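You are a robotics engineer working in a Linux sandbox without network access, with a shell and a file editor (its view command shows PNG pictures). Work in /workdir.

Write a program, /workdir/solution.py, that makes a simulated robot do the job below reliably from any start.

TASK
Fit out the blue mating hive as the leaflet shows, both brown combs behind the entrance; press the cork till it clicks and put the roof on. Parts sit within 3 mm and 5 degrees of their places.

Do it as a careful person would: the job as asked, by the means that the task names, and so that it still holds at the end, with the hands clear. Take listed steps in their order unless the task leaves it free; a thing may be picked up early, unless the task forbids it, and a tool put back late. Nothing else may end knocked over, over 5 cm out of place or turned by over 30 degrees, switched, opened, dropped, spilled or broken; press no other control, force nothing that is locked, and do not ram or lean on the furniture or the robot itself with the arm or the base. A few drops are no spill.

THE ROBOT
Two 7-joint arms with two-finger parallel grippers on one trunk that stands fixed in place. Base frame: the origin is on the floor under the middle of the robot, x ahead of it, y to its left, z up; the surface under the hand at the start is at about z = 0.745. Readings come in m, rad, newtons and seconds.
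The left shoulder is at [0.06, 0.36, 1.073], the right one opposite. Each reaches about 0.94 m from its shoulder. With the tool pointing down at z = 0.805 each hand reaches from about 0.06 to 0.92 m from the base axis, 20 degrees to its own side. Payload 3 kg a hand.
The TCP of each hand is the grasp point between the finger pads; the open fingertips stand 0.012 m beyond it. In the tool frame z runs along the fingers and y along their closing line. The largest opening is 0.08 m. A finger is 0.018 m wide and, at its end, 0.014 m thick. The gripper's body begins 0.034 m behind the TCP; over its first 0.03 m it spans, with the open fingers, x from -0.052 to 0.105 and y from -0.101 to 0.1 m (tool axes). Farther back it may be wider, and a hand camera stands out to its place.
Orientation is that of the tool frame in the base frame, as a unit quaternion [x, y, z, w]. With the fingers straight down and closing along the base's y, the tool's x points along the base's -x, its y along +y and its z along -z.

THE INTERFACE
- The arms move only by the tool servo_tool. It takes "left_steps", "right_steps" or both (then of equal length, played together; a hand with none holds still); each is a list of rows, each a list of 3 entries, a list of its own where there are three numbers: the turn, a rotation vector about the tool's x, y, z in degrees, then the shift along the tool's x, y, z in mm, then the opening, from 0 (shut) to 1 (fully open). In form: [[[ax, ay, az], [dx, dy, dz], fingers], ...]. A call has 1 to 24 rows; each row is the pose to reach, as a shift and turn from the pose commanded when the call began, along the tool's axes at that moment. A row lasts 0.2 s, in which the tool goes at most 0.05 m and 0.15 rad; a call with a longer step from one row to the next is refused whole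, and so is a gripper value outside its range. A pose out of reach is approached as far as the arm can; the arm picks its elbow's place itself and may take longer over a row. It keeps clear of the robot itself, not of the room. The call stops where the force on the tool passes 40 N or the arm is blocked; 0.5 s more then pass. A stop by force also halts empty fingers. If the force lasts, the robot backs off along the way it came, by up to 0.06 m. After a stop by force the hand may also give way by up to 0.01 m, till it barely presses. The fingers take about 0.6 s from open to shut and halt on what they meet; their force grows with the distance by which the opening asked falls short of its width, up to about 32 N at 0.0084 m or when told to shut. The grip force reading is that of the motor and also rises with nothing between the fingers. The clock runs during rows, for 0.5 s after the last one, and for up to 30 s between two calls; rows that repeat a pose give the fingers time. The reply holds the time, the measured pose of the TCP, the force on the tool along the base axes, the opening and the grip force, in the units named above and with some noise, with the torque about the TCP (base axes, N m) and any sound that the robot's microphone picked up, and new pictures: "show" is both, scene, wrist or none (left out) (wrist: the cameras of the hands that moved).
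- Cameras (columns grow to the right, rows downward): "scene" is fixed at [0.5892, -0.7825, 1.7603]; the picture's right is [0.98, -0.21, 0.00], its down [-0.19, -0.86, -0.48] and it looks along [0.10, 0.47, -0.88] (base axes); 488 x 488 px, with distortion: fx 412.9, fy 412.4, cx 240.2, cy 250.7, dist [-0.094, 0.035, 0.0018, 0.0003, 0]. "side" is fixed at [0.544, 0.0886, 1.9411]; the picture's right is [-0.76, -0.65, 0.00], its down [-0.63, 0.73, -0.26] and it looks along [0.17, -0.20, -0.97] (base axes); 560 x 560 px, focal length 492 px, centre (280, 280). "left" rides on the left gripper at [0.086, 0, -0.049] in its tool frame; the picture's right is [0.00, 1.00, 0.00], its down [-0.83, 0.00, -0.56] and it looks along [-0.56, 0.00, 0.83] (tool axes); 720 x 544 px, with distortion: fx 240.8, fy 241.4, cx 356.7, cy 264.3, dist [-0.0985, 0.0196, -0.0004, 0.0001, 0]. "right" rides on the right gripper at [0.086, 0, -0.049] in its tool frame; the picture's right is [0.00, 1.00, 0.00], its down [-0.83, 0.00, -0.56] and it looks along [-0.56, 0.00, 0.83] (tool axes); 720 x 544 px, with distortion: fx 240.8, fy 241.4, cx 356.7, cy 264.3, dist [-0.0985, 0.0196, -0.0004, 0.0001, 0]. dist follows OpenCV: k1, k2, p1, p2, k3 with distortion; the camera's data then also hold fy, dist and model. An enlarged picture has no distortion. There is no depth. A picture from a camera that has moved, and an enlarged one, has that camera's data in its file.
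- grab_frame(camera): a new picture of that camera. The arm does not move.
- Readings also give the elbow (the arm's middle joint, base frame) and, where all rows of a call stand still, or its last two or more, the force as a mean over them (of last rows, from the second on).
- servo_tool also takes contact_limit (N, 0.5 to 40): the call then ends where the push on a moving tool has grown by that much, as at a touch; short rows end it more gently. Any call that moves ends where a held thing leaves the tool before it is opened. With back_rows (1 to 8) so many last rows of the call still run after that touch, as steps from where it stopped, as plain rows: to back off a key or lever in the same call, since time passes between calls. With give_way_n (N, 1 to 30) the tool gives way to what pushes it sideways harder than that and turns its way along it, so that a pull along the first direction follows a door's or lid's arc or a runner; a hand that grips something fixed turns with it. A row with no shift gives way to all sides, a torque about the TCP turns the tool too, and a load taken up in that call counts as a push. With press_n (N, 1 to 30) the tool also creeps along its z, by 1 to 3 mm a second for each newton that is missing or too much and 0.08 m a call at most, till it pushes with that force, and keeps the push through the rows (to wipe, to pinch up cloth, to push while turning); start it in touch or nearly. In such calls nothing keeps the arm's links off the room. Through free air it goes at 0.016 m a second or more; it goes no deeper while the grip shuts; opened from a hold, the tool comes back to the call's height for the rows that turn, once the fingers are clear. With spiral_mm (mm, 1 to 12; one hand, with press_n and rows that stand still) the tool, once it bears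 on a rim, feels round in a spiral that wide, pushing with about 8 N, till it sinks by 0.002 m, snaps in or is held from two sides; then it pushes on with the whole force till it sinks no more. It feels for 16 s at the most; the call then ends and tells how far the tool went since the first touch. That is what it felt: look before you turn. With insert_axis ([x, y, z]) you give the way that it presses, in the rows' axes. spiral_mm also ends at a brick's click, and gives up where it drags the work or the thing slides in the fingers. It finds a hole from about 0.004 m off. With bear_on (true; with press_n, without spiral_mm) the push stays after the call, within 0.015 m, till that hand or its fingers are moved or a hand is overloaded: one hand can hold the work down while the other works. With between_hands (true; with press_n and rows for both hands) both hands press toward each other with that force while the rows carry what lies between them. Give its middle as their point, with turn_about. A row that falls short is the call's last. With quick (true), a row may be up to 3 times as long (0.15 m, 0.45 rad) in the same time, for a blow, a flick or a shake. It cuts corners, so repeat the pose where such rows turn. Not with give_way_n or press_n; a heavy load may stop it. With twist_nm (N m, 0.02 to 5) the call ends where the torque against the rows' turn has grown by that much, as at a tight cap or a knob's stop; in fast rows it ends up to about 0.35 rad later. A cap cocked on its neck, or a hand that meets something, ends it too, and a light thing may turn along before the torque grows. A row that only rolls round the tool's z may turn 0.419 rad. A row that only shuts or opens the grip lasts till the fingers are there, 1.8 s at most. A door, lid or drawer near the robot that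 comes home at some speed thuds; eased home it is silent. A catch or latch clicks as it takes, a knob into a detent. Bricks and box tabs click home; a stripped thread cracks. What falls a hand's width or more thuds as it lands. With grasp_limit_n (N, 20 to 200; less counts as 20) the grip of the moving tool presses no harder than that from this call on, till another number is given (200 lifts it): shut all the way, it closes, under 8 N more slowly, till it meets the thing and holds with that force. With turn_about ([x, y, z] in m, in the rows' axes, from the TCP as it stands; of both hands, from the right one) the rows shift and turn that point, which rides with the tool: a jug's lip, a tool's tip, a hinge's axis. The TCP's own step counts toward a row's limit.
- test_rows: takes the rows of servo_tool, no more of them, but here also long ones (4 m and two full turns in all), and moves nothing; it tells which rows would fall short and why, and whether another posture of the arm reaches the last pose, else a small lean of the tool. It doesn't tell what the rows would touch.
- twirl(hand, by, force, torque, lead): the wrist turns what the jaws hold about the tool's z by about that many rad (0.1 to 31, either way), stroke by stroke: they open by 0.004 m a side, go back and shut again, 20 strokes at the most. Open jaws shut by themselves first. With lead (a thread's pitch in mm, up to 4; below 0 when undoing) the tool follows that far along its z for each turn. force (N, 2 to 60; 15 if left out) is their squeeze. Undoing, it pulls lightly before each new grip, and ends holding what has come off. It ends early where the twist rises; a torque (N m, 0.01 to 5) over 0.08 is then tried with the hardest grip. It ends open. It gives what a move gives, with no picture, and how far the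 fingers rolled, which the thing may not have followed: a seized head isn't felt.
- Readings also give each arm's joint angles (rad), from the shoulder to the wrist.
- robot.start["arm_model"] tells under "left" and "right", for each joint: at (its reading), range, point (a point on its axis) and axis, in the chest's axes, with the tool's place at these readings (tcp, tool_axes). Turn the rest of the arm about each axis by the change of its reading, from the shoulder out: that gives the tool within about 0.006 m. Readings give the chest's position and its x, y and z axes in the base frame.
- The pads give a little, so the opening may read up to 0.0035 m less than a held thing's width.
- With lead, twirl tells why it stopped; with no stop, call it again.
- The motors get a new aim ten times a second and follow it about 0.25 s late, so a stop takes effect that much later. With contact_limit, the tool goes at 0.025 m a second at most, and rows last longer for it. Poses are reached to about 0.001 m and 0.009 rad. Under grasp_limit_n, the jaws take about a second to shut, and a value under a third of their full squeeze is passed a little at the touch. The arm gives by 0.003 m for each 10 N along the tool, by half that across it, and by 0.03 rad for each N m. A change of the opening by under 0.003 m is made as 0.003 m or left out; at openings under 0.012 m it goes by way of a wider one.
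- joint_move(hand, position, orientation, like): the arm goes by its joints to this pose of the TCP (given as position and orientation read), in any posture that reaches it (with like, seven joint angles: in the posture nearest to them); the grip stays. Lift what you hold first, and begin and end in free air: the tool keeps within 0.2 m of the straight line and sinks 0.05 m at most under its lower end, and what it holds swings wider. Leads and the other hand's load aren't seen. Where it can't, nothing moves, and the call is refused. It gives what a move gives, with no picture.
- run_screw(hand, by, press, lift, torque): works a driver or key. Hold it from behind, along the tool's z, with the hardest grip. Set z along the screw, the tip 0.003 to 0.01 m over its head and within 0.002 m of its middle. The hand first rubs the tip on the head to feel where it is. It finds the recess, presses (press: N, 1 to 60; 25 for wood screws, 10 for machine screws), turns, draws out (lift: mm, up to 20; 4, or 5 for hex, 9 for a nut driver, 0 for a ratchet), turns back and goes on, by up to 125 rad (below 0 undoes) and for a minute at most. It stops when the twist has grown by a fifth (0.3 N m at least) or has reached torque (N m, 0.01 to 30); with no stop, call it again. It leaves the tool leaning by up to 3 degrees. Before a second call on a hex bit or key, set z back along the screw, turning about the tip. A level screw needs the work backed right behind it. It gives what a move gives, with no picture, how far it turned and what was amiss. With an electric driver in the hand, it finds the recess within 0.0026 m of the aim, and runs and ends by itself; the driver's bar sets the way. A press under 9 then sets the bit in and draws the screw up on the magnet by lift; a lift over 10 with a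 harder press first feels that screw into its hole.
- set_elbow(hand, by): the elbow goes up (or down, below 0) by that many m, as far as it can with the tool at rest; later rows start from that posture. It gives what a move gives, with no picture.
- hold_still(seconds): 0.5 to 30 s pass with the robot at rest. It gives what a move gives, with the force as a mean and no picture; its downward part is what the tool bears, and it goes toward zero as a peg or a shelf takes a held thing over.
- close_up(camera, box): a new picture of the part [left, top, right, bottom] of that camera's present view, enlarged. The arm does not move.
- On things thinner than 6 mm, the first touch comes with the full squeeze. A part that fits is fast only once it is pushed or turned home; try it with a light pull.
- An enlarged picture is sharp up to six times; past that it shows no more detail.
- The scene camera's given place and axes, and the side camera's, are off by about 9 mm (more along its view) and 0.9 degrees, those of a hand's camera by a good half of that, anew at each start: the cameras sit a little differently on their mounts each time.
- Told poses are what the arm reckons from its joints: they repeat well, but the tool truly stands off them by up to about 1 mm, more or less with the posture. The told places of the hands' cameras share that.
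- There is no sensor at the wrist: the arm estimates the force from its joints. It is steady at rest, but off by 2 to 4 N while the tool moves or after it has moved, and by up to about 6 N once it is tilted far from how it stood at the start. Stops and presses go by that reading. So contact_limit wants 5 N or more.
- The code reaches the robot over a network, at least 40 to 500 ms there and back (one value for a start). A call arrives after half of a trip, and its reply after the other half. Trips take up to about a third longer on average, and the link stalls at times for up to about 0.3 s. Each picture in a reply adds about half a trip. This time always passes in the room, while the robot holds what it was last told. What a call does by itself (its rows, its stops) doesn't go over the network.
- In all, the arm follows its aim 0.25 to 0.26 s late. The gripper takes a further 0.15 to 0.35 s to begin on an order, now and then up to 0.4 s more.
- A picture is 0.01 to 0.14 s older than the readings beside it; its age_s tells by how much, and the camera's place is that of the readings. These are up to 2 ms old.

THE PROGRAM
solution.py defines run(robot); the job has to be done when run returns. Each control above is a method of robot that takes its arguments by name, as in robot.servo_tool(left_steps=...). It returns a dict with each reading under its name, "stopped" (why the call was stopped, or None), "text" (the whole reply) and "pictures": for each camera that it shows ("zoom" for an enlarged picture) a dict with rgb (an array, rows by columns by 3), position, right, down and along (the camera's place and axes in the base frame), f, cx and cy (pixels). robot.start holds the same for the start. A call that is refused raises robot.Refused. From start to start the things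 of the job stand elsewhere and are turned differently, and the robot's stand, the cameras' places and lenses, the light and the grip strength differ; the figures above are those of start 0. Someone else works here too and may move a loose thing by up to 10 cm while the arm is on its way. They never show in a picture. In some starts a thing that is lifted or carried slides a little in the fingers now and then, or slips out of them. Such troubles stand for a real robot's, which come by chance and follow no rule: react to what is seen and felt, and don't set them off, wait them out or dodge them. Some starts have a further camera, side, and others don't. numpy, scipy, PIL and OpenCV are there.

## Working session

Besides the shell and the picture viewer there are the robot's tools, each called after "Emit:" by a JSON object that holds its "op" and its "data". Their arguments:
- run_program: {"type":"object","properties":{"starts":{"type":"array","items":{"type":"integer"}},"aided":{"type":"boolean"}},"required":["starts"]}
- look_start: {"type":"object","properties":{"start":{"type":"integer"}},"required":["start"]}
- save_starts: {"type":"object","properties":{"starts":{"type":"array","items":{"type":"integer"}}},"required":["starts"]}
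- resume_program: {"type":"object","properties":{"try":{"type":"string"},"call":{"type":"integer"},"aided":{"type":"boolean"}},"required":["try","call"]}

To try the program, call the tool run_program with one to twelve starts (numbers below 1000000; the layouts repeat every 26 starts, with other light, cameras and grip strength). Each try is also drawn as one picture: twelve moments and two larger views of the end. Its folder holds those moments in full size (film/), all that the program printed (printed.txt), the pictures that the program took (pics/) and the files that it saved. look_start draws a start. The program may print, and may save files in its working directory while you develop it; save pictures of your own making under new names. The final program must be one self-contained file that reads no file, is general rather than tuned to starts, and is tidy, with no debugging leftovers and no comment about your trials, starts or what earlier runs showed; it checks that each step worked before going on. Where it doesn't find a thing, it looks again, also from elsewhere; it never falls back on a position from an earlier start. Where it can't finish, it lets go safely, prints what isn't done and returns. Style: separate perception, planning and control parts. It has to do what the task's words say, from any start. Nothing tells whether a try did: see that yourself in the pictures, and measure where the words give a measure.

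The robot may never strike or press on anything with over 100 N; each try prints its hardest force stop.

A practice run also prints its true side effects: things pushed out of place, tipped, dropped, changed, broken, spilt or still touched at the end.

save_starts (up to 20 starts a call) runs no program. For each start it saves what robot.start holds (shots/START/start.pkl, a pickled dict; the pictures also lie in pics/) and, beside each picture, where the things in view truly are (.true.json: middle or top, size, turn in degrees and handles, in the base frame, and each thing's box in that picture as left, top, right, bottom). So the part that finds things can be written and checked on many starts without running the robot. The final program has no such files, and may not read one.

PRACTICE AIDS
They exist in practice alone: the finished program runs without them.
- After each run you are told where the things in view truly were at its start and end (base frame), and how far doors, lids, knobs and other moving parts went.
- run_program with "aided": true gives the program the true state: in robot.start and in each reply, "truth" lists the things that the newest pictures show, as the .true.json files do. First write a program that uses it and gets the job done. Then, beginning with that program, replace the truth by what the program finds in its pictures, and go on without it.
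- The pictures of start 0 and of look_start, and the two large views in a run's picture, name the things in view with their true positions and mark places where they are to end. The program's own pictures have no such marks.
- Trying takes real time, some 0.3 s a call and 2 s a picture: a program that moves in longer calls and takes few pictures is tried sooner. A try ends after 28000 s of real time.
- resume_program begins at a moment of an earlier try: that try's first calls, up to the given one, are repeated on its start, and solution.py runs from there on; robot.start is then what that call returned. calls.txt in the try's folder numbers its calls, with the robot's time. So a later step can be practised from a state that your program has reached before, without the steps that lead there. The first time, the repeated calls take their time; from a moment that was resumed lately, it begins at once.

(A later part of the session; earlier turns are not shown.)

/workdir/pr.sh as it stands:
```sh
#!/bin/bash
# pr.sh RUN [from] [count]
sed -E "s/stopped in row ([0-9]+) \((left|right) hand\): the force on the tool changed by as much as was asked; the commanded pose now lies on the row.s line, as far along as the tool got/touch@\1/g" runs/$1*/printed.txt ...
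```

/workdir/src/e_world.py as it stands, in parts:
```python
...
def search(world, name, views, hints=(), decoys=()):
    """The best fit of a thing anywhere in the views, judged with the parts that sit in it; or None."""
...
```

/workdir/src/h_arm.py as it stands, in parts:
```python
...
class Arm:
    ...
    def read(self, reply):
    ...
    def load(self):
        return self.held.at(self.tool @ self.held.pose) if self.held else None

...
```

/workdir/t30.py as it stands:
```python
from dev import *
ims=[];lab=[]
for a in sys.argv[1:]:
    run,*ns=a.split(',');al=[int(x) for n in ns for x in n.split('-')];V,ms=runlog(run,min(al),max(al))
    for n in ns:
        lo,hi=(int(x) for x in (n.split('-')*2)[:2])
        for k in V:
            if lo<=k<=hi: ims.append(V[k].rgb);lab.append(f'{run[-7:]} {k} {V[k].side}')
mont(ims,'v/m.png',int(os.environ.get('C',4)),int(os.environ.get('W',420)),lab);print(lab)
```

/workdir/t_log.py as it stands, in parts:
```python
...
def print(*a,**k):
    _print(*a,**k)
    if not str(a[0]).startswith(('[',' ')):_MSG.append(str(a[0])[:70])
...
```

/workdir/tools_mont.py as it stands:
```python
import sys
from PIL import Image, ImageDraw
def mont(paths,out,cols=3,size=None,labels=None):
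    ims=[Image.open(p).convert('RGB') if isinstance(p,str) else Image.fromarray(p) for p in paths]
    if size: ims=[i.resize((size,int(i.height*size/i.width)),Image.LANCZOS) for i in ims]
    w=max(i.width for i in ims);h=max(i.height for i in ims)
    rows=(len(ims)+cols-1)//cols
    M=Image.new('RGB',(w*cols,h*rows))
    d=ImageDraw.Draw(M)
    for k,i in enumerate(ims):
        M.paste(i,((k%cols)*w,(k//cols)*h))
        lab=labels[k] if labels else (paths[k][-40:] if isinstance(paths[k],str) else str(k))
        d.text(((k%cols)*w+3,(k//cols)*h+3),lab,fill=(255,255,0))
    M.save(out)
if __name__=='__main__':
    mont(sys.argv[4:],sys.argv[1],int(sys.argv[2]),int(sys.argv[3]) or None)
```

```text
                                                                                                                                                                                                                                                                                                                                                                                                                                                                                                                                                                                                                                                                                                                                                                                                                                                                                                                                                                                                                                                                                                                                                                                                                                                                                                                                                                                                                                                                                                                                                                                                                                                                                                                                                        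                                                                                                                                                                                                                                                                                                                                                                                                                                                                                                                                                                     feeder: the feeder is not where it was|cell holder: the cell holder is not where it was|cell holder: the jaws missed the cell holder|cell holder: the jaws missed the cell holder|cell holder: the jaws missed the cell holder|The hive is fitted out.
[539 2721s] end

start 49: the program ran to its end; ended at 1677 s after 590 calls; force stops 0; side effects: hive fondant on the floor; picture: runs/037_start49/film.png
truly, at the start (base frame, m): mating hive body middle [0.78, -0.095, 0.795], turned 95.0 degrees; yellow foundation frame middle [0.788, -0.434, 0.804], turned -92.0 degrees; brown comb frame middle [0.784, -0.563, 0.804], turned -92.0 degrees; brown comb frame middle [0.789, -0.391, 0.804], turned -92.0 degrees; yellow foundation frame middle [0.787, -0.477, 0.804], turned -92.0 degrees; yellow foundation frame middle [0.785, -0.52, 0.804], turned -92.0 degrees; queen excluder middle [0.791, -0.338, 0.799], turned -92.0 degrees; hive feeder middle [0.646, -0.564, 0.799], turned -61.0 degrees; bee fondant middle [0.65, -0.468, 0.79], turned -92.0 degrees; entrance gate middle [0.593, -0.344, 0.763], turned -121.0 degrees; inner cover middle [0.666, 0.229, 0.767], turned -85.0 degrees; queen cell holder middle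 [0.679, -0.394, 0.784], turned -92.0 degrees; hive roof middle [0.891, 0.234, 0.788], turned -38.0 degrees; feed hole cork middle [0.681, -0.339, 0.794], turned -92.0 degrees; hive roof board middle [0.746, 0.236, 0.751], turned -85.0 degrees; frame board middle [0.722, -0.45, 0.79], turned -92.0 degrees
truly, at the end (base frame, m): mating hive body middle [0.695, -0.049, 0.795], turned 164.0 degrees; yellow foundation frame middle [0.783, -0.086, 0.799], turned -16.0 degrees; brown comb frame middle [0.721, -0.068, 0.799], turned -15.0 degrees; brown comb frame middle [0.752, -0.077, 0.799], turned -16.0 degrees; yellow foundation frame middle [0.69, -0.061, 0.799], turned -16.0 degrees; yellow foundation frame middle [0.659, -0.052, 0.799], turned -16.0 degrees; queen excluder middle [0.641, -0.048, 0.795], turned -16.0 degrees; hive feeder middle [0.61, -0.038, 0.795], turned -16.0 degrees; bee fondant middle [0.593, -0.293, 0.018], turned -112.0 degrees; entrance gate middle [0.756, -0.005, 0.779], turned 164.0 degrees; inner cover middle [0.691, -0.062, 0.849], turned 165.0 degrees; queen cell holder middle [0.737, -0.075, 0.838], turned -60.0 degrees; hive roof middle [0.692, -0.061, 0.862], turned -15.0 degrees; feed hole cork middle [0.61, -0.039, 0.847], turned -58.0 degrees; frame board middle [0.722, -0.45, 0.79], turned -92.0 degrees
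                                                                                                                                                                                                                                                                                                                                                                                                                                                                                                                                                                                                                                                                                                                                                                                                                                                                                                                                                                                                                                                                                                                                                                                                                                                                                                                                                                                                                                                                                                                                                                                                                                                                                                                                                                                                                                                                                                                                                                                                                                                                                                                                                                   at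 it|fondant: no hand can get at it|fondant: no hand can get at it|fondant: no hand can get at it|fondant: no hand can get at it|fondant: no hand can get at it|fondant: no hand can get at it|gate: the gate does not show in the fingers as it was taken|gate: the gate does not show in the fingers as it was taken|gate: the right arm did not get there: stopped in row 9 (right hand): |Not done: fondant
[590 3365s] end
```

```bash
cd /workdir; ./pr.sh 037_start46 1 5000 170 | awk '/step =.*inner cover/{f=1} f' | head -75
```

```text
[206 1309s] step =========== inner cover [ 0.6 -0.1 -0.2] [-0.   1.   0.8]
[206 1310s] from_table -> r c=2.6 w=14 tcp=[5, 0, 21] lean=30 hd=79 to hive lean=30 hd=-1
[210 1324s] follow hive True 0.57/2860 [ 0.5  0.3 -0.1] [-0.2  0.  -0. ] 
[213 1333s] follow inner cover True 0.83/532 [ 0.8 -0.1  1.4] [ 0.5 -0.2 -0. ] 
[215 1340s] follow inner cover False 0.17/543 [-1.8  1.3 -0.8] [-0.1  0.2  0.3] 
inner cover: the inner cover is not where it was
[221 1356s] locate inner cover 0.85  [724. 223. 766.] yaw -101 
[221 1356s] from_table -> l c=2.9 w=14 tcp=[5, 0, 21] lean=30 hd=-101 to hive lean=30 hd=179
[225 1373s] follow hive True 0.42/3230 [-0.6 -1.1 -0.2] [-0.  -0.1  0.1] 
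[227 1379s] follow inner cover True 0.85/490 [ 1.1  0.  -0.8] [-0.2  0.1 -0.1] 
[229 1384s] follow inner cover True 0.78/385 [0.4 0.2 0.5] [0.5 0.1 0.1] 
[231 1389s] grip -> width 13.6 F [-0.6 -0.5  2.9]
[237 1416s] pin 0.74 [-1.  -0.2  0.9] [ 0.05 -0.   -0.01]
[237 1416s] load inner cover 0.67/808 [0.2 0.1 1.1] [-0.1 -0.4 -0.1] 
[239 1423s] insert -> True above seat [-0.4  1.4  0.9] [ 0.2  0.  -0. ] F [ 3.4 -2.  -1.9]
[242 1429s] follow hive True 0.74/239 [0.5 0.2 0.3] [-0.   0.3  0. ] 
[242 1431s] SEAT inner cover 0.76/409 off 1.8mm 0.2deg [-1.8  0.2 -0. ] [-0.  -0.   0.2] 
[242 1431s] step =========== cell holder [0.7 0.8 0.1] [-1.5  1.1  1.4]
[242 1435s] from_table -> r c=0.3 w=13 tcp=[0, 0, 48] lean=1 hd=45 to inner cover lean=0 hd=60
[246 1448s] follow cell holder True 0.82/579 [-0.9  0.2  3. ] [1.7 2.8 0.3] 
[248 1453s] follow cell holder True 0.66/554 [-1.9  1.2 -2.9] [ 0.4  0.9 -0.2] 
[250 1457s] grip -> width 12.7 F [ 0.2 -0.5 -0.7]
[254 1472s] follow hive True 0.88/139 [-0.1  0.2 -0.2] [ 0.1 -0.1 -0.6] 
[256 1479s] pin 0.38 [1.4 1.3 0.5] [ 0.02 -0.36  0.23]
[256 1479s] load cell holder 0.77/518 [ 2.8 -0.2  1.5] [0.  5.3 0. ] 
[258 1488s] insert -> True above seat [0.7 0.2 0.1] [ 0.4 -0.4  0.2] F [-1.2 -0.6 -1.1]
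[261 1493s] follow hive True 0.93/132 [0.4 0.5 0. ] [-0.  -0.1  0.5] 
[261 1496s] SEAT cell holder 0.74/578 off 0.4mm 0.0deg [ 0.2  0.3 -0. ] [-0.   0.  -1.2] 
[261 1496s] step =========== cork [0.3 0.  0.1] [-0.5  0.9  1. ]
[261 1496s] from_table -> r c=0.7 w=30 tcp=[0, 0, 27] lean=1 hd=45 to inner cover lean=0 hd=60
[263 1500s] follow cork True 0.90/565 [0.6 0.4 0.8] [ 1.2 -0.6  0.1] 
[265 1505s] follow cork True 0.84/532 [-0.3  0.  -0.5] [ 0.2 -0.2  0.2] 
[267 1509s] grip -> width 28.5 F [-0.7 -0.3  0. ]
[271 1519s] follow hive True 0.81/407 [-0.2 -0.   0.2] [-0.1  0.   0. ] 
[272 1522s] pin 0.41 [-0.7  1.1  0.4] [ 0.02 -0.01  0.01]
[272 1523s] load cork 0.89/679 [-0.6 -0.  -0.3] [-0.6 -0.2 -0.2] 
[274 1531s] insert -> True above seat [0.3 0.7 0.5] [-0.1 -0.1 -0.2] F [ 0.1 -1.3  0.5]
[277 1536s] follow hive True 0.84/455 [ 0.   0.1 -0.2] [0. 0. 0.] 
[277 1540s] SEAT cork 0.82/563 off 0.9mm 0.0deg [-0.4 -0.8  0. ] [0.  0.  1.4] 
[279 1546s] follow hive True 0.81/866 [-0.1  0.3  0.3] [-0.  -0.1  0. ] 
[281 1553s]    reply touch@8 touch@8 F [-0.4 -0.7 -0.5] z 873.4
[282 1559s]    reply None heard: snap F [-3.5 -3.  19.5] z 872.0
[284 1565s] press -> [False, True]
[284 1565s] step =========== roof [0.3 0.  0.1] [-0.7  0.6  1. ]
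[284 1565s] from_table -> NONE
[284 1565s] drag roof
[284 1567s] stroke roof [-109.88   24.15    0.  ] lean 30
[286 1572s] follow roof True 0.82/458 [-0.3  0.7  1.2] [-0.   0.2 -0.1] 
[288 1580s]    reply touch@10 touch@10 F [ 2.6 -1.9 -0.3] z 816.5
[297 1610s] locate roof 0.79  [931. 172. 785.] yaw 84 
[297 1610s] from_table -> NONE
[297 1610s] drag roof
[297 1611s] stroke roof [-113.37   24.49    0.  ] lean 30
[299 1616s] follow roof True 0.80/455 [0.  0.9 0.1] [0.3 0.  0.2] 
[301 1622s]    reply touch@11 touch@11 F [ 1.9 -2.6 -1.3] z 816.3
[310 1650s] locate roof 0.80  [890. 188. 785.] yaw 90 
[310 1650s] from_table -> NONE
[310 1650s] drag roof
[310 1651s] stroke roof [-71.07  14.77   0.  ] lean 20
[312 1656s] follow roof True 0.84/467 [-0.5  0.3 -0. ] [ 0.2  0.2 -0.1] 
[314 1663s]    reply touch@11 touch@11 F [ 2.8 -0.9 -1. ] z 816.3
[323 1689s] locate roof 0.84  [884. 190. 785.] yaw 90 
[323 1689s] from_table -> NONE
[323 1689s] drag roof
[323 1690s] stroke roof [-64.93  13.42   0.  ] lean 20
[325 1696s] follow roof True 0.83/423 [-0.4  0.   0.3] [-0.3 -0.1 -0.1] 
[327 1704s]    reply touch@12 touch@12 F [ 3.8 -2.3 -0.4] z 817.8
[336 1728s] locate roof 0.82  [835. 200. 787.] yaw 89 
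[336 1728s] from_table -> l c=6.0 w=16 tcp=[-4, 0, 60] lean=30 hd=89 to hive lean=30 hd=179
[341 1743s] follow hive False 0.35/1830 [-0.3 -1.6 -0.1] [ 0.  -0.1 -0. ] 
roof: the hive is not where it was
[346 1756s] locate hive 0.73  [ 699. -159.  795.] yaw 179 
[346 1757s] from_table -> l c=5.9 w=16 tcp=[4, 0, 60] lean=30 hd=89 to hive lean=30 hd=179
[351 1774s] follow hive False 0.29/1770 [-0.5 -1.3 -0.1] [-0.2 -0.  -0. ] 
roof: the hive is not where it was
```

```bash
cd /workdir; ./pr.sh 037_start49 1 5000 200 | awk '/step =.*fondant/{f=1} f' | head -50; ./pr.sh 037_start49 1 5000 200 | awk '/step =.*gate/{f=1} /step =.*inner/{f=0} f' | grep -av "follow .* True\|pin" | head -50
```

```text
[58 854s] step =========== fondant [ 0.3 -0.2 -0.3] [0.1 0.6 0.5]
[62 868s] locate fondant 0.90  [ 649. -467.  791.] yaw -138 
[68 894s] locate fondant 0.88  [ 649. -467.  791.] yaw -136 
[68 894s] from_table -> r c=6.2 w=36 tcp=[0, 0, 63] lean=0 hd=-2 to feeder lean=2 hd=74
[70 904s] follow fondant True 0.96/269 [-0.  -1.7 -0.5] [-1.7  0.1  0.1] 
[72 910s] follow fondant False 0.01/261 [ 1.4 -0.8 -0. ] [-0.1 -0.3  1.3] 
fondant: the fondant is not where it was
[77 923s] locate fondant 0.91  [ 637. -533.  791.] yaw -152 
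[83 948s] locate fondant 0.90  [ 637. -533.  791.] yaw 121 
[83 948s] from_table -> r c=6.2 w=36 tcp=[0, 0, 63] lean=0 hd=-0 to feeder lean=2 hd=74
[85 958s] follow fondant True 0.95/269 [-0.1 -1.7 -0.1] [-1.8 -0.   0.2] 
[87 961s] follow fondant True 0.91/262 [-0.1  0.3  0. ] [ 0.9  0.1 -0. ] 
[89 967s] grip -> width 33.7 F [ 0.8 -0.1  0.1]
[91 978s]    reply stopped in row 15 (right hand): the held thing left the tool; the commanded pose is now the measured one heard: thud | stopped in row 15 (right hand): the held thing left the tool; 
fondant: the right arm did not get there: stopped in row 15 (right hand): the held thing left the tool; the commanded pose is now the measured one
[92 982s]    reply None heard: thud, thud F [-0.3 -0.4  0.6] z 915.1
[95 989s] locate fondant 0.00    
[101 1015s] locate fondant 0.00    
[109 1049s] locate fondant 0.00    
[122 1082s] follow hive True 0.82/3865 [-0.1  0.3  1.3] [-0.2 -0.1  0. ] 
[122 1083s] follow frame board True 0.72/2036 [ 0.2 -0.1 -0.7] [-0.1  0.  -0. ] 
[122 1083s] follow gate True 0.75/291 [-0.2  0.2 -0.1] [-0.5  0.3  0.4] 
[122 1083s] follow roof True 0.84/1110 [-0.1  0.2  0.1] [ 0.1 -0.   0. ] 
[122 1083s] follow inner cover True 0.75/946 [ 0.  -0.1  0. ] [ 0.2 -0.2  0. ] 
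[122 1083s] follow roof board True 0.87/389 [ 0.6  0.3 -1.2] [ 0.1 -0.  -0.1] 
[122 1092s] locate fondant 0.48  [1087. -259.  792.] yaw 51 
[122 1101s] locate fondant 0.40  [1059. -194.  796.] yaw -98 
[133 1134s] follow hive True 0.78/3521 [-0.5  0.3 -0.1] [ 0.1  0.2 -0. ] 
[133 1134s] follow frame board True 0.68/1643 [ 0.1 -0.  -0.4] [0.1 0.3 0.2] 
[133 1134s] follow gate True 0.80/272 [-0.1 -0.3  0.7] [ 0.2 -0.   0.4] 
[133 1134s] follow roof True 0.84/831 [-0.1 -0.6 -0.4] [0.1 0.2 0. ] 
[133 1134s] follow inner cover True 0.82/807 [-0.1 -0.1 -0.3] [-0.2  0.1 -0. ] 
[133 1135s] follow roof board True 0.83/366 [0.2 0.  0.2] [ 0. -0. -0.] 
[133 1142s] locate fondant 0.38  [1068. -193.  786.] yaw -24 
[133 1149s] locate fondant 0.00    
[144 1183s] follow hive True 0.76/3434 [ 0.2 -0.5 -0.2] [ 0.2 -0.  -0. ] 
[144 1183s] follow frame board True 0.70/1725 [0.1 0.  0.1] [-0.  -0.3 -0.2] 
[144 1183s] follow gate True 0.66/275 [-0.8  0.7 -0.6] [-0.2  0.6 -1. ] 
[144 1183s] follow roof True 0.85/927 [-0.   0.2 -0.1] [0.  0.  0.1] 
[144 1184s] follow inner cover True 0.78/633 [ 0.5 -0.1  0.6] [0.9 0.4 0.1] 
[144 1184s] follow roof board True 0.77/324 [-0.3  0.1 -0.2] [-0.  -0.1  0. ] 
[144 1190s] locate fondant 0.42  [1066. -192.  794.] yaw -35 
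[144 1199s] locate fondant 0.00    
fondant: the fondant was not found
[148 1220s] locate fondant 0.00    
[154 1237s] locate fondant 0.00    
[159 1262s] locate fondant 0.41  [1079. -186.  786.] yaw -172 
[159 1263s] from_table -> NONE
[159 1263s] drag fondant
[159 1279s] drag fondant
[330 2583s] step =========== gate [ 1.  -0.5 -0.8] [0.1 0.6 0.5]
[334 2591s] locate gate 0.86  [ 592. -343.  762.] yaw -134 
[340 2604s] locate gate 0.81  [ 592. -343.  763.] yaw -133 
[340 2611s] from_table -> r c=24.7 w=40 tcp=[0, 1, 42] lean=17 hd=-33 to None lean=25 hd=-0
[346 2628s] grip -> width 39.2 F [-0.9  0.1 -0.5]
[350 2637s] load gate 0.80/295 [-1.   0.3 -0.3] [ 0.3 -0.  -0.2] 
[352 2642s] load gate 0.84/286 [ 0.5 -0.  -0.2] [ 0.   0.1 -0. ] 
[354 2645s] insert -> True above seat [0.7 1.1 1.1] [-0.1 -0.2 -0.2] F [-2.   2.   2.7]
[360 2654s] locate gate 0.73  [ 645. -510.  762.] yaw -90 
[366 2668s] locate gate 0.75  [ 645. -510.  762.] yaw -91 
[366 2676s] from_table -> r c=15.7 w=40 tcp=[0, 1, 43] lean=33 hd=-1 to frame board lean=30 hd=178
[372 2689s] grip -> width 40.0 F [-0.3 -0.1  0.8]
[379 2705s] load gate 0.11/519 [ 0.3 -0.1 -0.3] [0.2 0.2 0.1] 
gate: the gate does not show in the fingers as it was taken
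[380 2712s] from_hand -> r c=14.7 w=40 tcp=[0, 0, 43] lean=30 hd=178 to frame board lean=30 hd=178
[384 2721s] load gate 0.10/518 [-0.3 -0.   0.1] [ 0.2  0.1 -0.1] 
gate: the gate does not show in the fingers as it was taken
[385 2723s] put_aside gate
[395 2757s] locate gate 0.82  [ 609. -245.  750.] yaw -128 
[401 2771s] locate gate 0.80  [ 609. -245.  750.] yaw -127 
[401 2778s] from_table -> r c=14.8 w=40 tcp=[0, 1, 43] lean=34 hd=142 to frame board lean=30 hd=-2
[407 2793s] grip -> width 40.0 F [-2.2  1.6  0.3]
[414 2828s] load gate 0.81/270 [-0.5  0.   0.4] [-0.4  0.8 -0.6] 
[417 2841s] load gate 0.77/259 [-0.3 -0.1  0.1] [0.3 0.8 0.5] 
[419 2850s] insert -> True above seat [ 0.1 -0.  -0.2] [ 0.  0. -0.] F [-0.4  0.4  0.7]
[422 2857s] SEAT gate 0.94/222 off 1.5mm 4.9deg [ 0.9  1.7 -0.2] [ 4.9 -0.1  0.6] 
[426 2869s] SEAT gate 0.81/841 off 2.6mm 4.4deg [ 1.2  0.4 -1. ] [ 4.4 -0.3  0.4] 
[430 2881s] locate gate 0.82 frame board [ 628. -362.  783.] yaw 88 
[430 2881s] from_table -> r c=6.7 w=16 tcp=[0, -12, 50] lean=4 hd=-2 to hive lean=0 hd=74
[436 2895s] grip -> width 15.4 F [-2.3 -0.8  1.9]
[439 2909s]    reply stopped in row 9 (right hand): the held thing left the tool; the commanded pose is now the measured one heard: thud | stopped in row 9 (right hand): the held thing left the tool; 
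gate: the right arm did not get there: stopped in row 9 (right hand): the held thing left the tool; the commanded pose is now the measured one
[443 2920s] locate gate 0.75  [ 744. -222.  749.] yaw 49 
[449 2939s] locate gate 0.72  [ 744. -222.  750.] yaw 50 
[449 2946s] from_table -> r c=17.1 w=40 tcp=[0, 4, 49] lean=34 hd=-40 to frame board lean=30 hd=-2
[456 2968s] grip -> width 39.4 F [-0.5 -0.3  1.5]
[462 2994s] load gate 0.78/372 [ 0.1 -0.2  0.8] [ 0.2 -0.6 -0.4] 
[465 3007s] load gate 0.72/305 [-0.2 -0.  -0. ] [ 0.   0.2 -0.2] 
[467 3013s] insert -> True above seat [-0.4 -0.3  0.3] [-0.  -0.3 -0.2] F [ 0.5 -1.1  0.8]
[470 3019s] SEAT gate 0.92/224 off 0.8mm 4.9deg [0.4 2.4 1.5] [ 4.9 -0.5  0.4] 
[474 3030s] SEAT gate 0.80/842 off 2.0mm 3.1deg [ 0.1 -0.3 -0.4] [3.1 0.  0.1] 
[474 3031s] from_table -> r c=6.7 w=16 tcp=[0, -12, 50] lean=0 hd=-2 to hive lean=0 hd=74
[480 3040s] grip -> width 15.4 F [-0.1  1.1  0.9]
[487 3061s] load gate 0.74/336 [-0.2  0.1  0.5] [0.1 0.8 0.4] 
[490 3068s] load gate 0.71/218 [ 0.4 -0.1 -0.2] [ 0.  -0.  -0.2] 
[492 3074s] insert -> True above seat [-0.3  1.3 10.6] [ 0.2  0.1 -0. ] F [-1.  -1.  -0.3]
[495 3080s] SEAT gate 0.00/0 off 0.0mm 0.0deg [0. 0. 0.] [0. 0. 0.] 
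[495 3080s] share gate 0.00
[499 3092s] SEAT gate 0.63/509 off 1.4mm 0.1deg [-0.6 -1.2  0. ] [ 0.  -0.  -0.1] 
```

```bash
cd /workdir; rm v/m.png; python3 tools_mont.py v/m.png 3 560 $(ls runs/037_start46/o3{39,41}_fhive.jpg runs/037_start46/o225_fhive.jpg runs/037_start49/o087_ffondant.jpg runs/037_start49/o379_hgate.jpg runs/037_start49/o384_hgate.jpg); ls runs/037_start46/o33*; cat > t37.py <<'E'
import pickle,sys,numpy as np
J=pickle.load(open(f'runs/{sys.argv[1]}/joints.pkl','rb'))
for n,name,t,a in J:
    if int(sys.argv[2])<=n<=int(sys.argv[3]): print(n,name,round(t,1),*[(np.array(x[0])*1000).round().tolist()+[round(x[4]*1000,1)] for x in a])
E
python3 t37.py 037_start49 86 93;python3 t37.py 037_start49 434 440; grep -a "calibrate" runs/037_start46/printed.txt; grep -ah "left the tool" runs/03[3-7]*/printed.txt | grep -av reply | cut -c1-70 | sort | uniq -c
```

```text
runs/037_start46/o334_lroof.jpg
runs/037_start46/o336_lroof.jpg
runs/037_start46/o339_fhive.jpg
86 servo_tool 243.0 [488.0, 293.0, 974.0, 80.1] [634.0, -534.0, 851.0, 44.4]
88 servo_tool 246.1 [488.0, 293.0, 974.0, 80.1] [635.0, -533.0, 820.0, 44.4]
89 servo_tool 247.6 [488.0, 293.0, 974.0, 80.1] [635.0, -533.0, 820.0, 33.7]
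90 servo_tool 250.1 [488.0, 292.0, 974.0, 80.1] [635.0, -533.0, 926.0, 33.7]
91 servo_tool 253.8 [488.0, 293.0, 974.0, 80.1] [616.0, -172.0, 926.0, 22.0]
92 servo_tool 257.2 [488.0, 293.0, 974.0, 80.1] [643.0, -185.0, 915.0, 0.0]
435 servo_tool 1322.4 [566.0, -18.0, 973.0, 80.1] [634.0, -362.0, 807.0, 25.1]
436 servo_tool 1323.7 [566.0, -18.0, 973.0, 80.1] [634.0, -363.0, 807.0, 15.4]
437 servo_tool 1326.2 [566.0, -18.0, 973.0, 80.1] [633.0, -362.0, 913.0, 15.4]
438 servo_tool 1330.3 [619.0, 621.0, 1113.0, 80.1] [634.0, -362.0, 912.0, 15.4]
439 servo_tool 1332.8 [619.0, 621.0, 1113.0, 80.1] [686.0, -208.0, 913.0, 0.0]
440 servo_tool 1335.8 [619.0, 621.0, 1113.0, 80.1] [711.0, -228.0, 892.0, 0.0]
[17 74s] calibrate -> right True [  0.2   5.6 -10.9] [ 0.08 -0.06 -0.21]
[24 114s] calibrate -> left True [ 3.3  1.7 -1.8] [-0.23 -0.24  0.34]
      2 brown comb 2: the right arm did not get there: stopped in row 9 (right
      1 cell holder: the left arm did not get there: stopped in row 4 (left ha
      1 cell holder: the right arm did not get there: stopped in row 17 (right
      1 cork: the right arm did not get there: stopped in row 5 (right hand): 
      1 cork: the right arm did not get there: stopped in row 9 (right hand): 
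      1 feeder: the right arm did not get there: stopped in row 5 (right hand)
      1 fondant: the right arm did not get there: stopped in row 10 (right han
      1 fondant: the right arm did not get there: stopped in row 15 (right han
      1 gate: the right arm did not get there: stopped in row 9 (right hand): 
      1 roof: the left arm did not get there: stopped in row 8 (left hand): th
      1 roof: the left arm did not get there: stopped in row 9 (left hand): th
      1 yellow frame 1: the right arm did not get there: stopped in row 5 (rig
      2 yellow frame 1: the right arm did not get there: stopped in row 6 (rig
      1 yellow frame 2: the right arm did not get there: stopped in row 7 (rig
      1 yellow frame 2: the right arm did not get there: stopped in row 9 (rig
```

View /workdir/v/m.png

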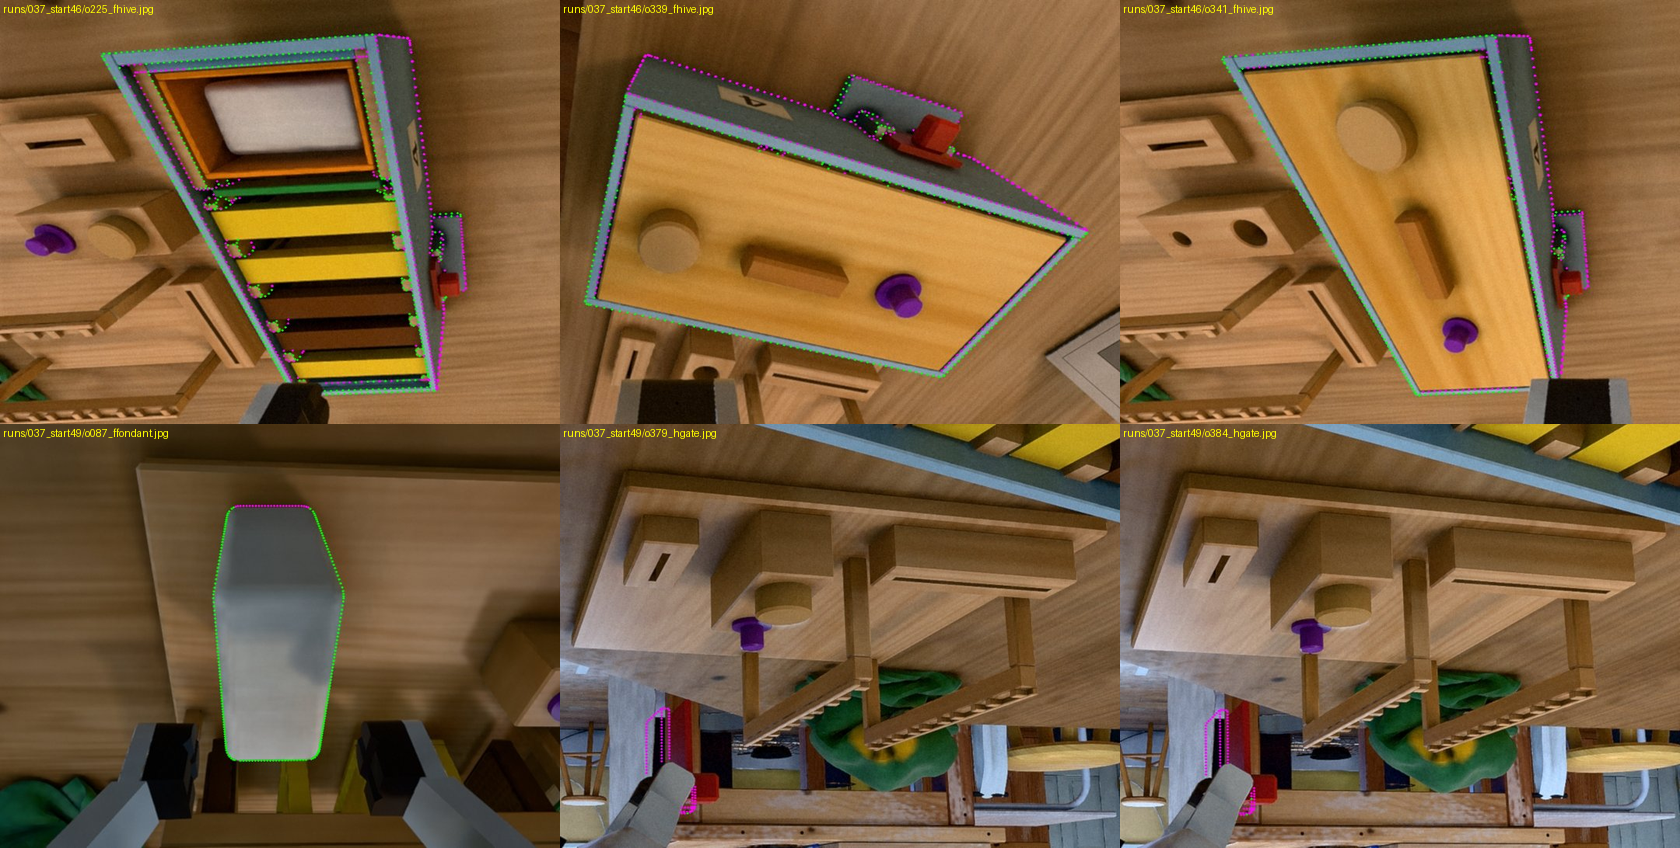

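```bash
cd /workdir; for s in 25 40 48; do echo "== $s"; ./pr.sh 037_start$s 1 5000 160 | awk '/step =.*cell holder/{f=1} /step =.*cork/{f=0} f' | grep -av "pin\|follow hive\|follow frame b\|load \|step =" | head -48; done
```

```text
== 25
[296 1862s] from_table -> r c=0.3 w=13 tcp=[0, 0, 48] lean=0 hd=45 to inner cover lean=0 hd=60
[298 1870s] follow cell holder False 0.29/579 [-1.  -0.   1.3] [1.6 1.6 0.3] 
cell holder: the cell holder is not where it was
[302 1882s] locate frame board 0.77  [ 730. -499.  790.] yaw -95 
[306 1894s] locate cell holder 0.61 frame board [ 690. -441.  787.] yaw -95 
[306 1897s] from_table -> r c=0.3 w=13 tcp=[0, 0, 48] lean=2 hd=45 to inner cover lean=0 hd=60
[308 1906s] follow cell holder False 0.29/571 [-1.  -0.4  0.9] [0.5 2.2 0.6] 
cell holder: the cell holder is not where it was
[312 1918s] locate frame board 0.79  [ 730. -499.  790.] yaw -95 
[316 1931s] locate cell holder 0.61 frame board [ 690. -440.  787.] yaw -94 
[316 1933s] from_table -> r c=1.6 w=13 tcp=[0, -3, 48] lean=20 hd=0 to inner cover lean=23 hd=75
[318 1942s] follow cell holder True 0.62/605 [ 0.1 -0.3  1.7] [-0.3 -0.5  0.5] 
[320 1948s] follow cell holder True 0.57/582 [ 0.1  0.4 -1.1] [ 0.8 -0.3 -0.3] 
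[322 1954s] grip -> width 12.2 F [-0.1 -2.2  0.8]
[329 1991s] insert -> True above seat [0.2 1.4 0.3] [ 0.5 -0.  -0.1] F [0.8 0.4 1.9]
[332 2000s] SEAT cell holder 0.58/594 off 1.0mm 0.0deg [-0.5 -0.8  0. ] [ 0.  -0.   2.1] 
== 40
[286 1681s] locate cell holder 0.64  [ 714. -497.  768.] yaw 113 
[292 1706s] locate cell holder 0.58  [ 714. -498.  767.] yaw 110 
[292 1706s] from_table -> NONE
[292 1743s] shove r c=8.0 o=0.08 at [ 694. -540.  781.] lean 12 hd -2 way [ -3. -84.   0.]
[294 1773s] follow cell holder True 0.75/636 [ 0.4  1.4 -1.6] [ 4.8 -3.3  0.2] 
[304 1801s] locate cell holder 0.72  [ 711. -500.  769.] yaw 127 
[310 1822s] locate cell holder 0.62  [ 712. -499.  767.] yaw 127 
[310 1822s] from_table -> NONE
[310 1858s] shove r c=7.4 o=0.08 at [ 736. -541.  782.] lean 30 hd -2 way [-74. -39.   0.]
[312 1890s] follow cell holder True 0.59/594 [ 0.9  0.9 -0.1] [ 0.4  0.7 -0.7] 
[322 1930s] locate cell holder 0.65  [ 647. -542.  768.] yaw 149 
[328 1954s] locate cell holder 0.61  [ 646. -542.  768.] yaw 154 
[328 1984s] from_table -> r c=10.4 w=13 tcp=[0, -1, 44] lean=12 hd=-24 to None lean=16 hd=135
[330 2011s] follow cell holder True 0.56/569 [-1.2 -0.3 -0.8] [-0.2  3.8  0.2] 
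[333 2021s] follow cell holder True 0.52/684 [ 4.2  0.  -3.8] [-0.2 -2.6  0. ] 
[334 2027s]    reply touch@11 touch@11 F [-2.8  1.  -2. ] z 778.2
cell holder: the right hand touched something on its way down
[339 2045s] locate cell holder 0.00    
[345 2076s] locate cell holder 0.00    
[353 2110s] locate cell holder 0.00    
[364 2155s] follow roof True 0.90/1176 [-0.   0.   0.1] [-0.  -0.  -0.1] 
[364 2155s] follow roof board True 0.77/376 [ 0.6 -0.  -0.7] [-0.   0.1  0.1] 
[364 2157s] locate cell holder 0.00    
[375 2189s] follow roof True 0.75/943 [-0.1 -0.2 -0.3] [-0.  -0.2  0.3] 
[375 2189s] follow roof board True 0.82/407 [ 0.2  0.1 -0.4] [ 0.1 -0.1 -0.3] 
[375 2190s] locate cell holder 0.27  [ 861. -410.  792.] yaw -89 
[379 2206s] locate cell holder 0.00    
[385 2233s] locate cell holder 0.00    
[393 2274s] locate cell holder 0.00    
[393 2274s] locate cell holder 0.00    
[405 2312s] follow roof True 0.84/951 [-0.2 -0.5 -0.5] [-0.3 -0.  -0.1] 
[405 2312s] follow roof board True 0.75/333 [-1.4 -0.2 -0.1] [-0.  -0.1  0.3] 
[405 2314s] locate cell holder 0.47  [ 899. -645.  754.] yaw 85 
[409 2335s] locate cell holder 0.00    
[415 2360s] locate cell holder 0.00    
[423 2384s] locate cell holder 0.00    
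[423 2386s] locate cell holder 0.40  [ 543. -683.  752.] yaw -56 
[428 2409s] locate cell holder 0.00    
[434 2435s] locate cell holder 0.00    
[442 2461s] locate cell holder 0.47  [ 566. -861.  759.] yaw -0 
[442 2483s] from_table -> r c=11.3 w=13 tcp=[0, -5, 44] lean=3 hd=3 to None lean=16 hd=-45
[444 2505s] follow cell holder False 0.08/678 [ 1.4 -5.6 -4.8] [-3.3 -0.4 -0.2] 
cell holder: the cell holder is not where it was
[448 2514s] locate cell holder 0.00    
[454 2544s] locate cell holder 0.00    
[462 2571s] locate cell holder 0.00    
[473 2593s] follow roof True 0.89/1169 [0.4 0.4 0.8] [ 0.2  0.3 -0.2] 
[473 2593s] follow roof board True 0.80/374 [ 1.3 -0.1  0.6] [-0.1  0.2 -0.2] 
== 48
[314 1884s] from_table -> r c=0.3 w=13 tcp=[0, 0, 48] lean=5 hd=45 to inner cover lean=0 hd=75
[316 1893s] follow cell holder False 0.08/641 [-1.2 -4.5 -0.4] [-0.7  0.4  0.2] 
cell holder: the cell holder is not where it was
[320 1909s] locate cell holder 0.70  [ 715. -445.  769.] yaw 96 
[326 1935s] locate cell holder 0.69  [ 715. -445.  768.] yaw 97 
[326 1936s] from_table -> NONE
[326 1951s] draw_out c=2.3 w=19 lean=6 hd=2
[328 1972s] follow cell holder True 0.80/729 [2.9 1.9 0.8] [ 1.3 -0.7  1. ] 
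[330 1977s] follow cell holder True 0.77/702 [-0.2  1.6  0.1] [1.  0.1 0.2] 
cell holder: the jaws missed the cell holder
[338 2005s] locate cell holder 0.67  [ 715. -444.  771.] yaw 97 
[344 2027s] locate cell holder 0.62  [ 716. -444.  770.] yaw 99 
[344 2027s] from_table -> NONE
[344 2039s] draw_out c=3.8 w=23 lean=36 hd=32
[346 2057s] follow cell holder True 0.78/726 [3.4 3.8 1.2] [ 3.7 -3.4 -0.6] 
[348 2063s] follow cell holder True 0.75/758 [-2.6 -1.2 -0.6] [ 0.5  1.5 -0.6] 
cell holder: the jaws missed the cell holder
[356 2088s] locate cell holder 0.69  [ 716. -440.  768.] yaw 123 
[362 2111s] locate cell holder 0.62  [ 716. -439.  767.] yaw 125 
[362 2111s] from_table -> NONE
[362 2123s] draw_out c=3.0 w=19 lean=30 hd=32
[364 2139s] follow cell holder True 0.78/728 [3.5 3.9 1.2] [ 2.7 -2.4  0.3] 
[366 2144s] follow cell holder True 0.81/630 [-3.6 -2.6 -1.5] [ 3.1 -0.3  0.5] 
cell holder: the jaws missed the cell holder
[374 2171s] locate cell holder 0.70  [ 715. -439.  767.] yaw 142 
[380 2192s] locate cell holder 0.67  [ 715. -439.  768.] yaw 139 
[380 2192s] from_table -> NONE
[380 2216s] shove r c=6.4 o=0.08 at [ 701. -483.  782.] lean 18 hd 2 way [  4. -84.   0.]
[382 2240s] follow cell holder True 0.61/606 [-1.6  0.3 -0.5] [-0.8  3.  -0.5] 
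[392 2269s] locate cell holder 0.82  [ 715. -440.  769.] yaw 142 
[398 2291s] locate cell holder 0.65  [ 715. -439.  767.] yaw 139 
[398 2291s] from_table -> NONE
[398 2315s] shove r c=6.9 o=0.08 at [ 711. -483.  778.] lean 36 hd 17 way [ 15. -47.   0.]
[400 2333s] follow cell holder True 0.57/630 [0.3 0.5 0. ] [-0.8  0.2 -0.2] 
[409 2356s] locate cell holder 0.79  [ 715. -445.  768.] yaw 164 
[415 2377s] locate cell holder 0.73  [ 715. -445.  768.] yaw 161 
[415 2377s] from_table -> NONE
[415 2397s] shove r c=5.5 o=0.08 at [ 755. -491.  779.] lean 30 hd 2 way [-49.  -2.   0.]
[417 2414s] follow cell holder True 0.61/569 [-0.8  0.2 -0.1] [ 0.5 -0.5  0.4] 
[420 2427s]    reply touch@16 touch@16 F [ 3.7  2.2 -2.5] z 779.9
[426 2440s] locate cell holder 0.68  [ 680. -450.  766.] yaw 178 
[432 2460s] locate cell holder 0.62  [ 680. -450.  767.] yaw -177 
[432 2476s] from_table -> r c=16.9 w=24 tcp=[0, -5, 32] lean=15 hd=-179 to None lean=16 hd=-0
[434 2489s] follow cell holder True 0.80/686 [ 2.3  0.3 -0.9] [ 0.3 -4.   0.1] 
[436 2493s] follow cell holder True 0.73/615 [-2.3 -0.4  0.3] [-0.3  4.1 -0.1] 
[438 2495s] grip -> width 22.7 F [2.4 0.5 0.3]
[447 2517s] insert -> True above seat [ 0.2 -0.9  0.4] [-0.2 -0.1 -0.2] F [ 0.  -0.3  1.5]
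[453 2526s] locate cell holder 0.80  [ 693. -540.  769.] yaw -3 
```

```bash
cd /workdir; cat > t38.py <<'E'
import glob,re,pickle,numpy as np
for d in sorted(glob.glob('runs/0[23]*')):
    try: T=open(d+'/printed.txt',errors='ignore').read().split('\n');J={n:a for n,_,_,a in pickle.load(open(d+'/joints.pkl','rb'))}
    except Exception: continue
    for i,l in enumerate(T):
        m=re.match(r'\[(\d+) \d+s\] +reply stopped in row \d+ \((\w+) hand\): the held thing left',l)
        if not m or int(m[1]) not in J: continue
        p=np.array(J[int(m[1])][m[2]=='right'][0])*1000;name=T[i+1].split(':')[0] if not T[i+1].startswith('[') else '?'
        r=None
        for k in T[i+1:i+30]:
            q=re.search(r'locate '+name+r' (0\.[5-9]\d) ([a-z ]*)\[ *(-?\d+)\. +(-?\d+)\. +(-?\d+)\.\]',k)
            if q: r=np.array(q.groups()[2:],float);b=q[2];break
        print(d[5:],name,p.round(),None if r is None else ((r-p)[:2].round(),r[2],b))
E
python3 t38.py
```

```text
026_start0 yellow frame 2 [ 761. -269.  958.] (array([193.,  81.]), np.float64(753.0), ' ')
026_start0 ? [ 596. -287.  778.] None
029_start0 yellow frame 2 [ 761. -271.  959.] (array([212.,  81.]), np.float64(753.0), ' ')
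031_start0 yellow frame 2 [ 642. -566.  898.] (array([43., 53.]), np.float64(765.0), ' ')
032_start2 ? [ 703. -293.  772.] None
033_start1 roof [857. 112. 912.] (array([0., 0.]), np.float64(788.0), ' ')
033_start4 fondant [ 641. -570.  944.] (array([ 31., -50.]), np.float64(775.0), ' ')
033_start4 yellow frame 1 [ 794. -526.  870.] (array([1., 0.]), np.float64(804.0), 'frame board ')
035_start26 feeder [ 670. -116.  958.] (array([-152.,  246.]), np.float64(794.0), ' ')
035_start30 cork [ 731. -274.  906.] (array([-27., -72.]), np.float64(761.0), ' ')
036_start14 yellow frame 2 [ 799. -537.  935.] (array([2., 0.]), np.float64(807.0), 'frame board ')
036_start14 cell holder [ 706.  171. 1064.] None
036_start15 brown comb 2 [ 795. -639.  939.] (array([1., 0.]), np.float64(805.0), 'frame board ')
036_start15 brown comb 2 [ 795. -640.  932.] (array([2., 2.]), np.float64(806.0), 'frame board ')
036_start15 cell holder [ 685. -310. 1010.] None
036_start19 cork [ 667. -421. 1087.] None
036_start24 yellow frame 1 [ 778. -417.  863.] (array([-0.,  0.]), np.float64(805.0), 'frame board ')
036_start24 yellow frame 1 [ 778. -418.  869.] (array([-0.,  0.]), np.float64(806.0), 'frame board ')
037_start40 yellow frame 2 [ 801. -495.  895.] (array([0., 0.]), np.float64(804.0), 'frame board ')
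037_start40 ? [ 693. -186.  862.] None
037_start40 roof [828. 212. 892.] (array([-3., -6.]), np.float64(787.0), ' ')
037_start49 fondant [ 616. -172.  926.] None
037_start49 gate [ 686. -208.  913.] (array([ 58., -14.]), np.float64(749.0), ' ')
```

Emit:
{"op": "save_starts", "data": {"starts": [25,39,40,41,42,43,44,45,46,47,48,49,14,15,19]}}

```text
shots/25: start.pkl, pics/000_scene.true.json, pics/000_right.true.json, pics/000_left.true.json, pics/000_side.true.json
shots/39: start.pkl, pics/000_scene.true.json, pics/000_right.true.json, pics/000_left.true.json, pics/000_side.true.json
shots/40: start.pkl, pics/000_scene.true.json, pics/000_right.true.json, pics/000_left.true.json, pics/000_side.true.json
shots/41: start.pkl, pics/000_scene.true.json, pics/000_right.true.json, pics/000_left.true.json, pics/000_side.true.json
shots/42: start.pkl, pics/000_scene.true.json, pics/000_right.true.json, pics/000_left.true.json, pics/000_side.true.json
shots/43: start.pkl, pics/000_scene.true.json, pics/000_right.true.json, pics/000_left.true.json, pics/000_side.true.json
shots/44: start.pkl, pics/000_scene.true.json, pics/000_right.true.json, pics/000_left.true.json, pics/000_side.true.json
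shots/45: start.pkl, pics/000_scene.true.json, pics/000_right.true.json, pics/000_left.true.json, pics/000_side.true.json
shots/46: start.pkl, pics/000_scene.true.json, pics/000_right.true.json, pics/000_left.true.json, pics/000_side.true.json
shots/47: start.pkl, pics/000_scene.true.json, pics/000_right.true.json, pics/000_left.true.json, pics/000_side.true.json
shots/48: start.pkl, pics/000_scene.true.json, pics/000_right.true.json, pics/000_left.true.json, pics/000_side.true.json
shots/49: start.pkl, pics/000_scene.true.json, pics/000_right.true.json, pics/000_left.true.json, pics/000_side.true.json
shots/14: start.pkl, pics/000_scene.true.json, pics/000_right.true.json, pics/000_left.true.json, pics/000_side.true.json
shots/15: start.pkl, pics/000_scene.true.json, pics/000_right.true.json, pics/000_left.true.json, pics/000_side.true.json
shots/19: start.pkl, pics/000_scene.true.json, pics/000_right.true.json, pics/000_left.true.json, pics/000_side.true.json
```

```bash
cd /workdir; ./pr.sh 037_start40 1 5000 160 | awk '/^\[473/{f=1} /step =.*cork/{f=0} f' | grep -av "pin\|follow hive\|follow frame b\|follow roof\|load \|step =" | head -40; rm v/m.png; python3 tools_mont.py v/m.png 4 450 runs/037_start25/o298_fcellholder.jpg runs/037_start25/o318_fcellholder.jpg runs/037_start40/o330_fcellholder.jpg runs/037_start40/o333_fcellholder.jpg runs/037_start48/o328_fcellholder.jpg runs/037_start48/o330_fcellholder.jpg runs/037_start48/o346_fcellholder.jpg runs/037_start48/o348_fcellholder.jpg; cp v/m.png v/m1.png; python3 t30.py 037_start40,335-364
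```

```text
[473 2594s] locate cell holder 0.00    
[484 2616s] locate cell holder 0.00    
[495 2652s] locate cell holder 0.45  [ 900. -641.  753.] yaw 67 
[499 2667s] locate cell holder 0.00    
[505 2685s] locate cell holder 0.00    
[513 2706s] locate cell holder 0.46  [ 820. -427.  772.] yaw 151 
[513 2706s] from_table -> NONE
[513 2720s] shove r c=13.4 o=0.08 at [ 800. -373.  784.] lean 12 hd -3 way [  5. -23.   0.]
[514 2741s]    reply None heard: thud F [-0.2  1.8 -1.1] z 908.3
[515 2742s] follow cell holder False 0.07/581 [-0.7 -1.3  2. ] [-0.8 -0.2 -0.2] 
cell holder: the cell holder is not where it was
[519 2748s] locate cell holder 0.00    
[525 2761s] locate cell holder 0.00    
[533 2777s] locate cell holder 0.00    
[544 2801s] locate cell holder 0.49  [ 792. -699.  764.] yaw 135 
[548 2814s] locate cell holder 0.73  [ 807. -709.  756.] yaw -20 
[554 2836s] locate cell holder 0.69  [ 807. -710.  755.] yaw -20 
[554 2836s] from_table -> NONE
[554 2840s] draw_out c=1.0 w=24 lean=24 hd=-18
[556 2853s] follow cell holder True 0.72/625 [-1.1  1.   0.1] [ 0.1  1.1 -0.2] 
[558 2858s] follow cell holder True 0.71/613 [ 0.1 -0.   3.6] [ 0.1  2.  -0.2] 
[560 2867s] grip -> width 22.6 F [ 1.9 -1.1 -0.8]
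[561 2887s] put_aside cell holder
[572 2937s] locate cell holder 0.69  [693. 110. 767.] yaw 38 
[578 2956s] locate cell holder 0.63  [693. 110. 768.] yaw 36 
[578 2957s] from_table -> r c=3.2 w=13 tcp=[0, 6, 47] lean=33 hd=35 to inner cover lean=45 hd=120
[581 2969s] follow cell holder True 0.66/616 [-1.3  0.3  3.3] [-0.6  4.6 -0.1] 
[584 2977s] follow cell holder True 0.86/494 [-2.1 -0.1 -0.1] [0.3 0.9 0.1] 
[586 2983s] grip -> width 12.5 F [ 2.8 -0.8 -0.3]
[595 3024s] insert -> True above seat [ 0.3 -1.1  1.8] [ 0.1  0.  -0.2] F [ 0.7 -0.3  4.2]
[598 3030s] SEAT cell holder 0.92/507 off 0.4mm 0.0deg [-0.1  0.4  0. ] [-0.  -0.   0.6] 
['start40 337 right', 'start40 339 right', 'start40 341 right', 'start40 343 right', 'start40 345 right', 'start40 348 right', 'start40 351 right', 'start40 353 right', 'start40 355 left', 'start40 357 left', 'start40 360 right', 'start40 362 right', 'start40 364 right']
```

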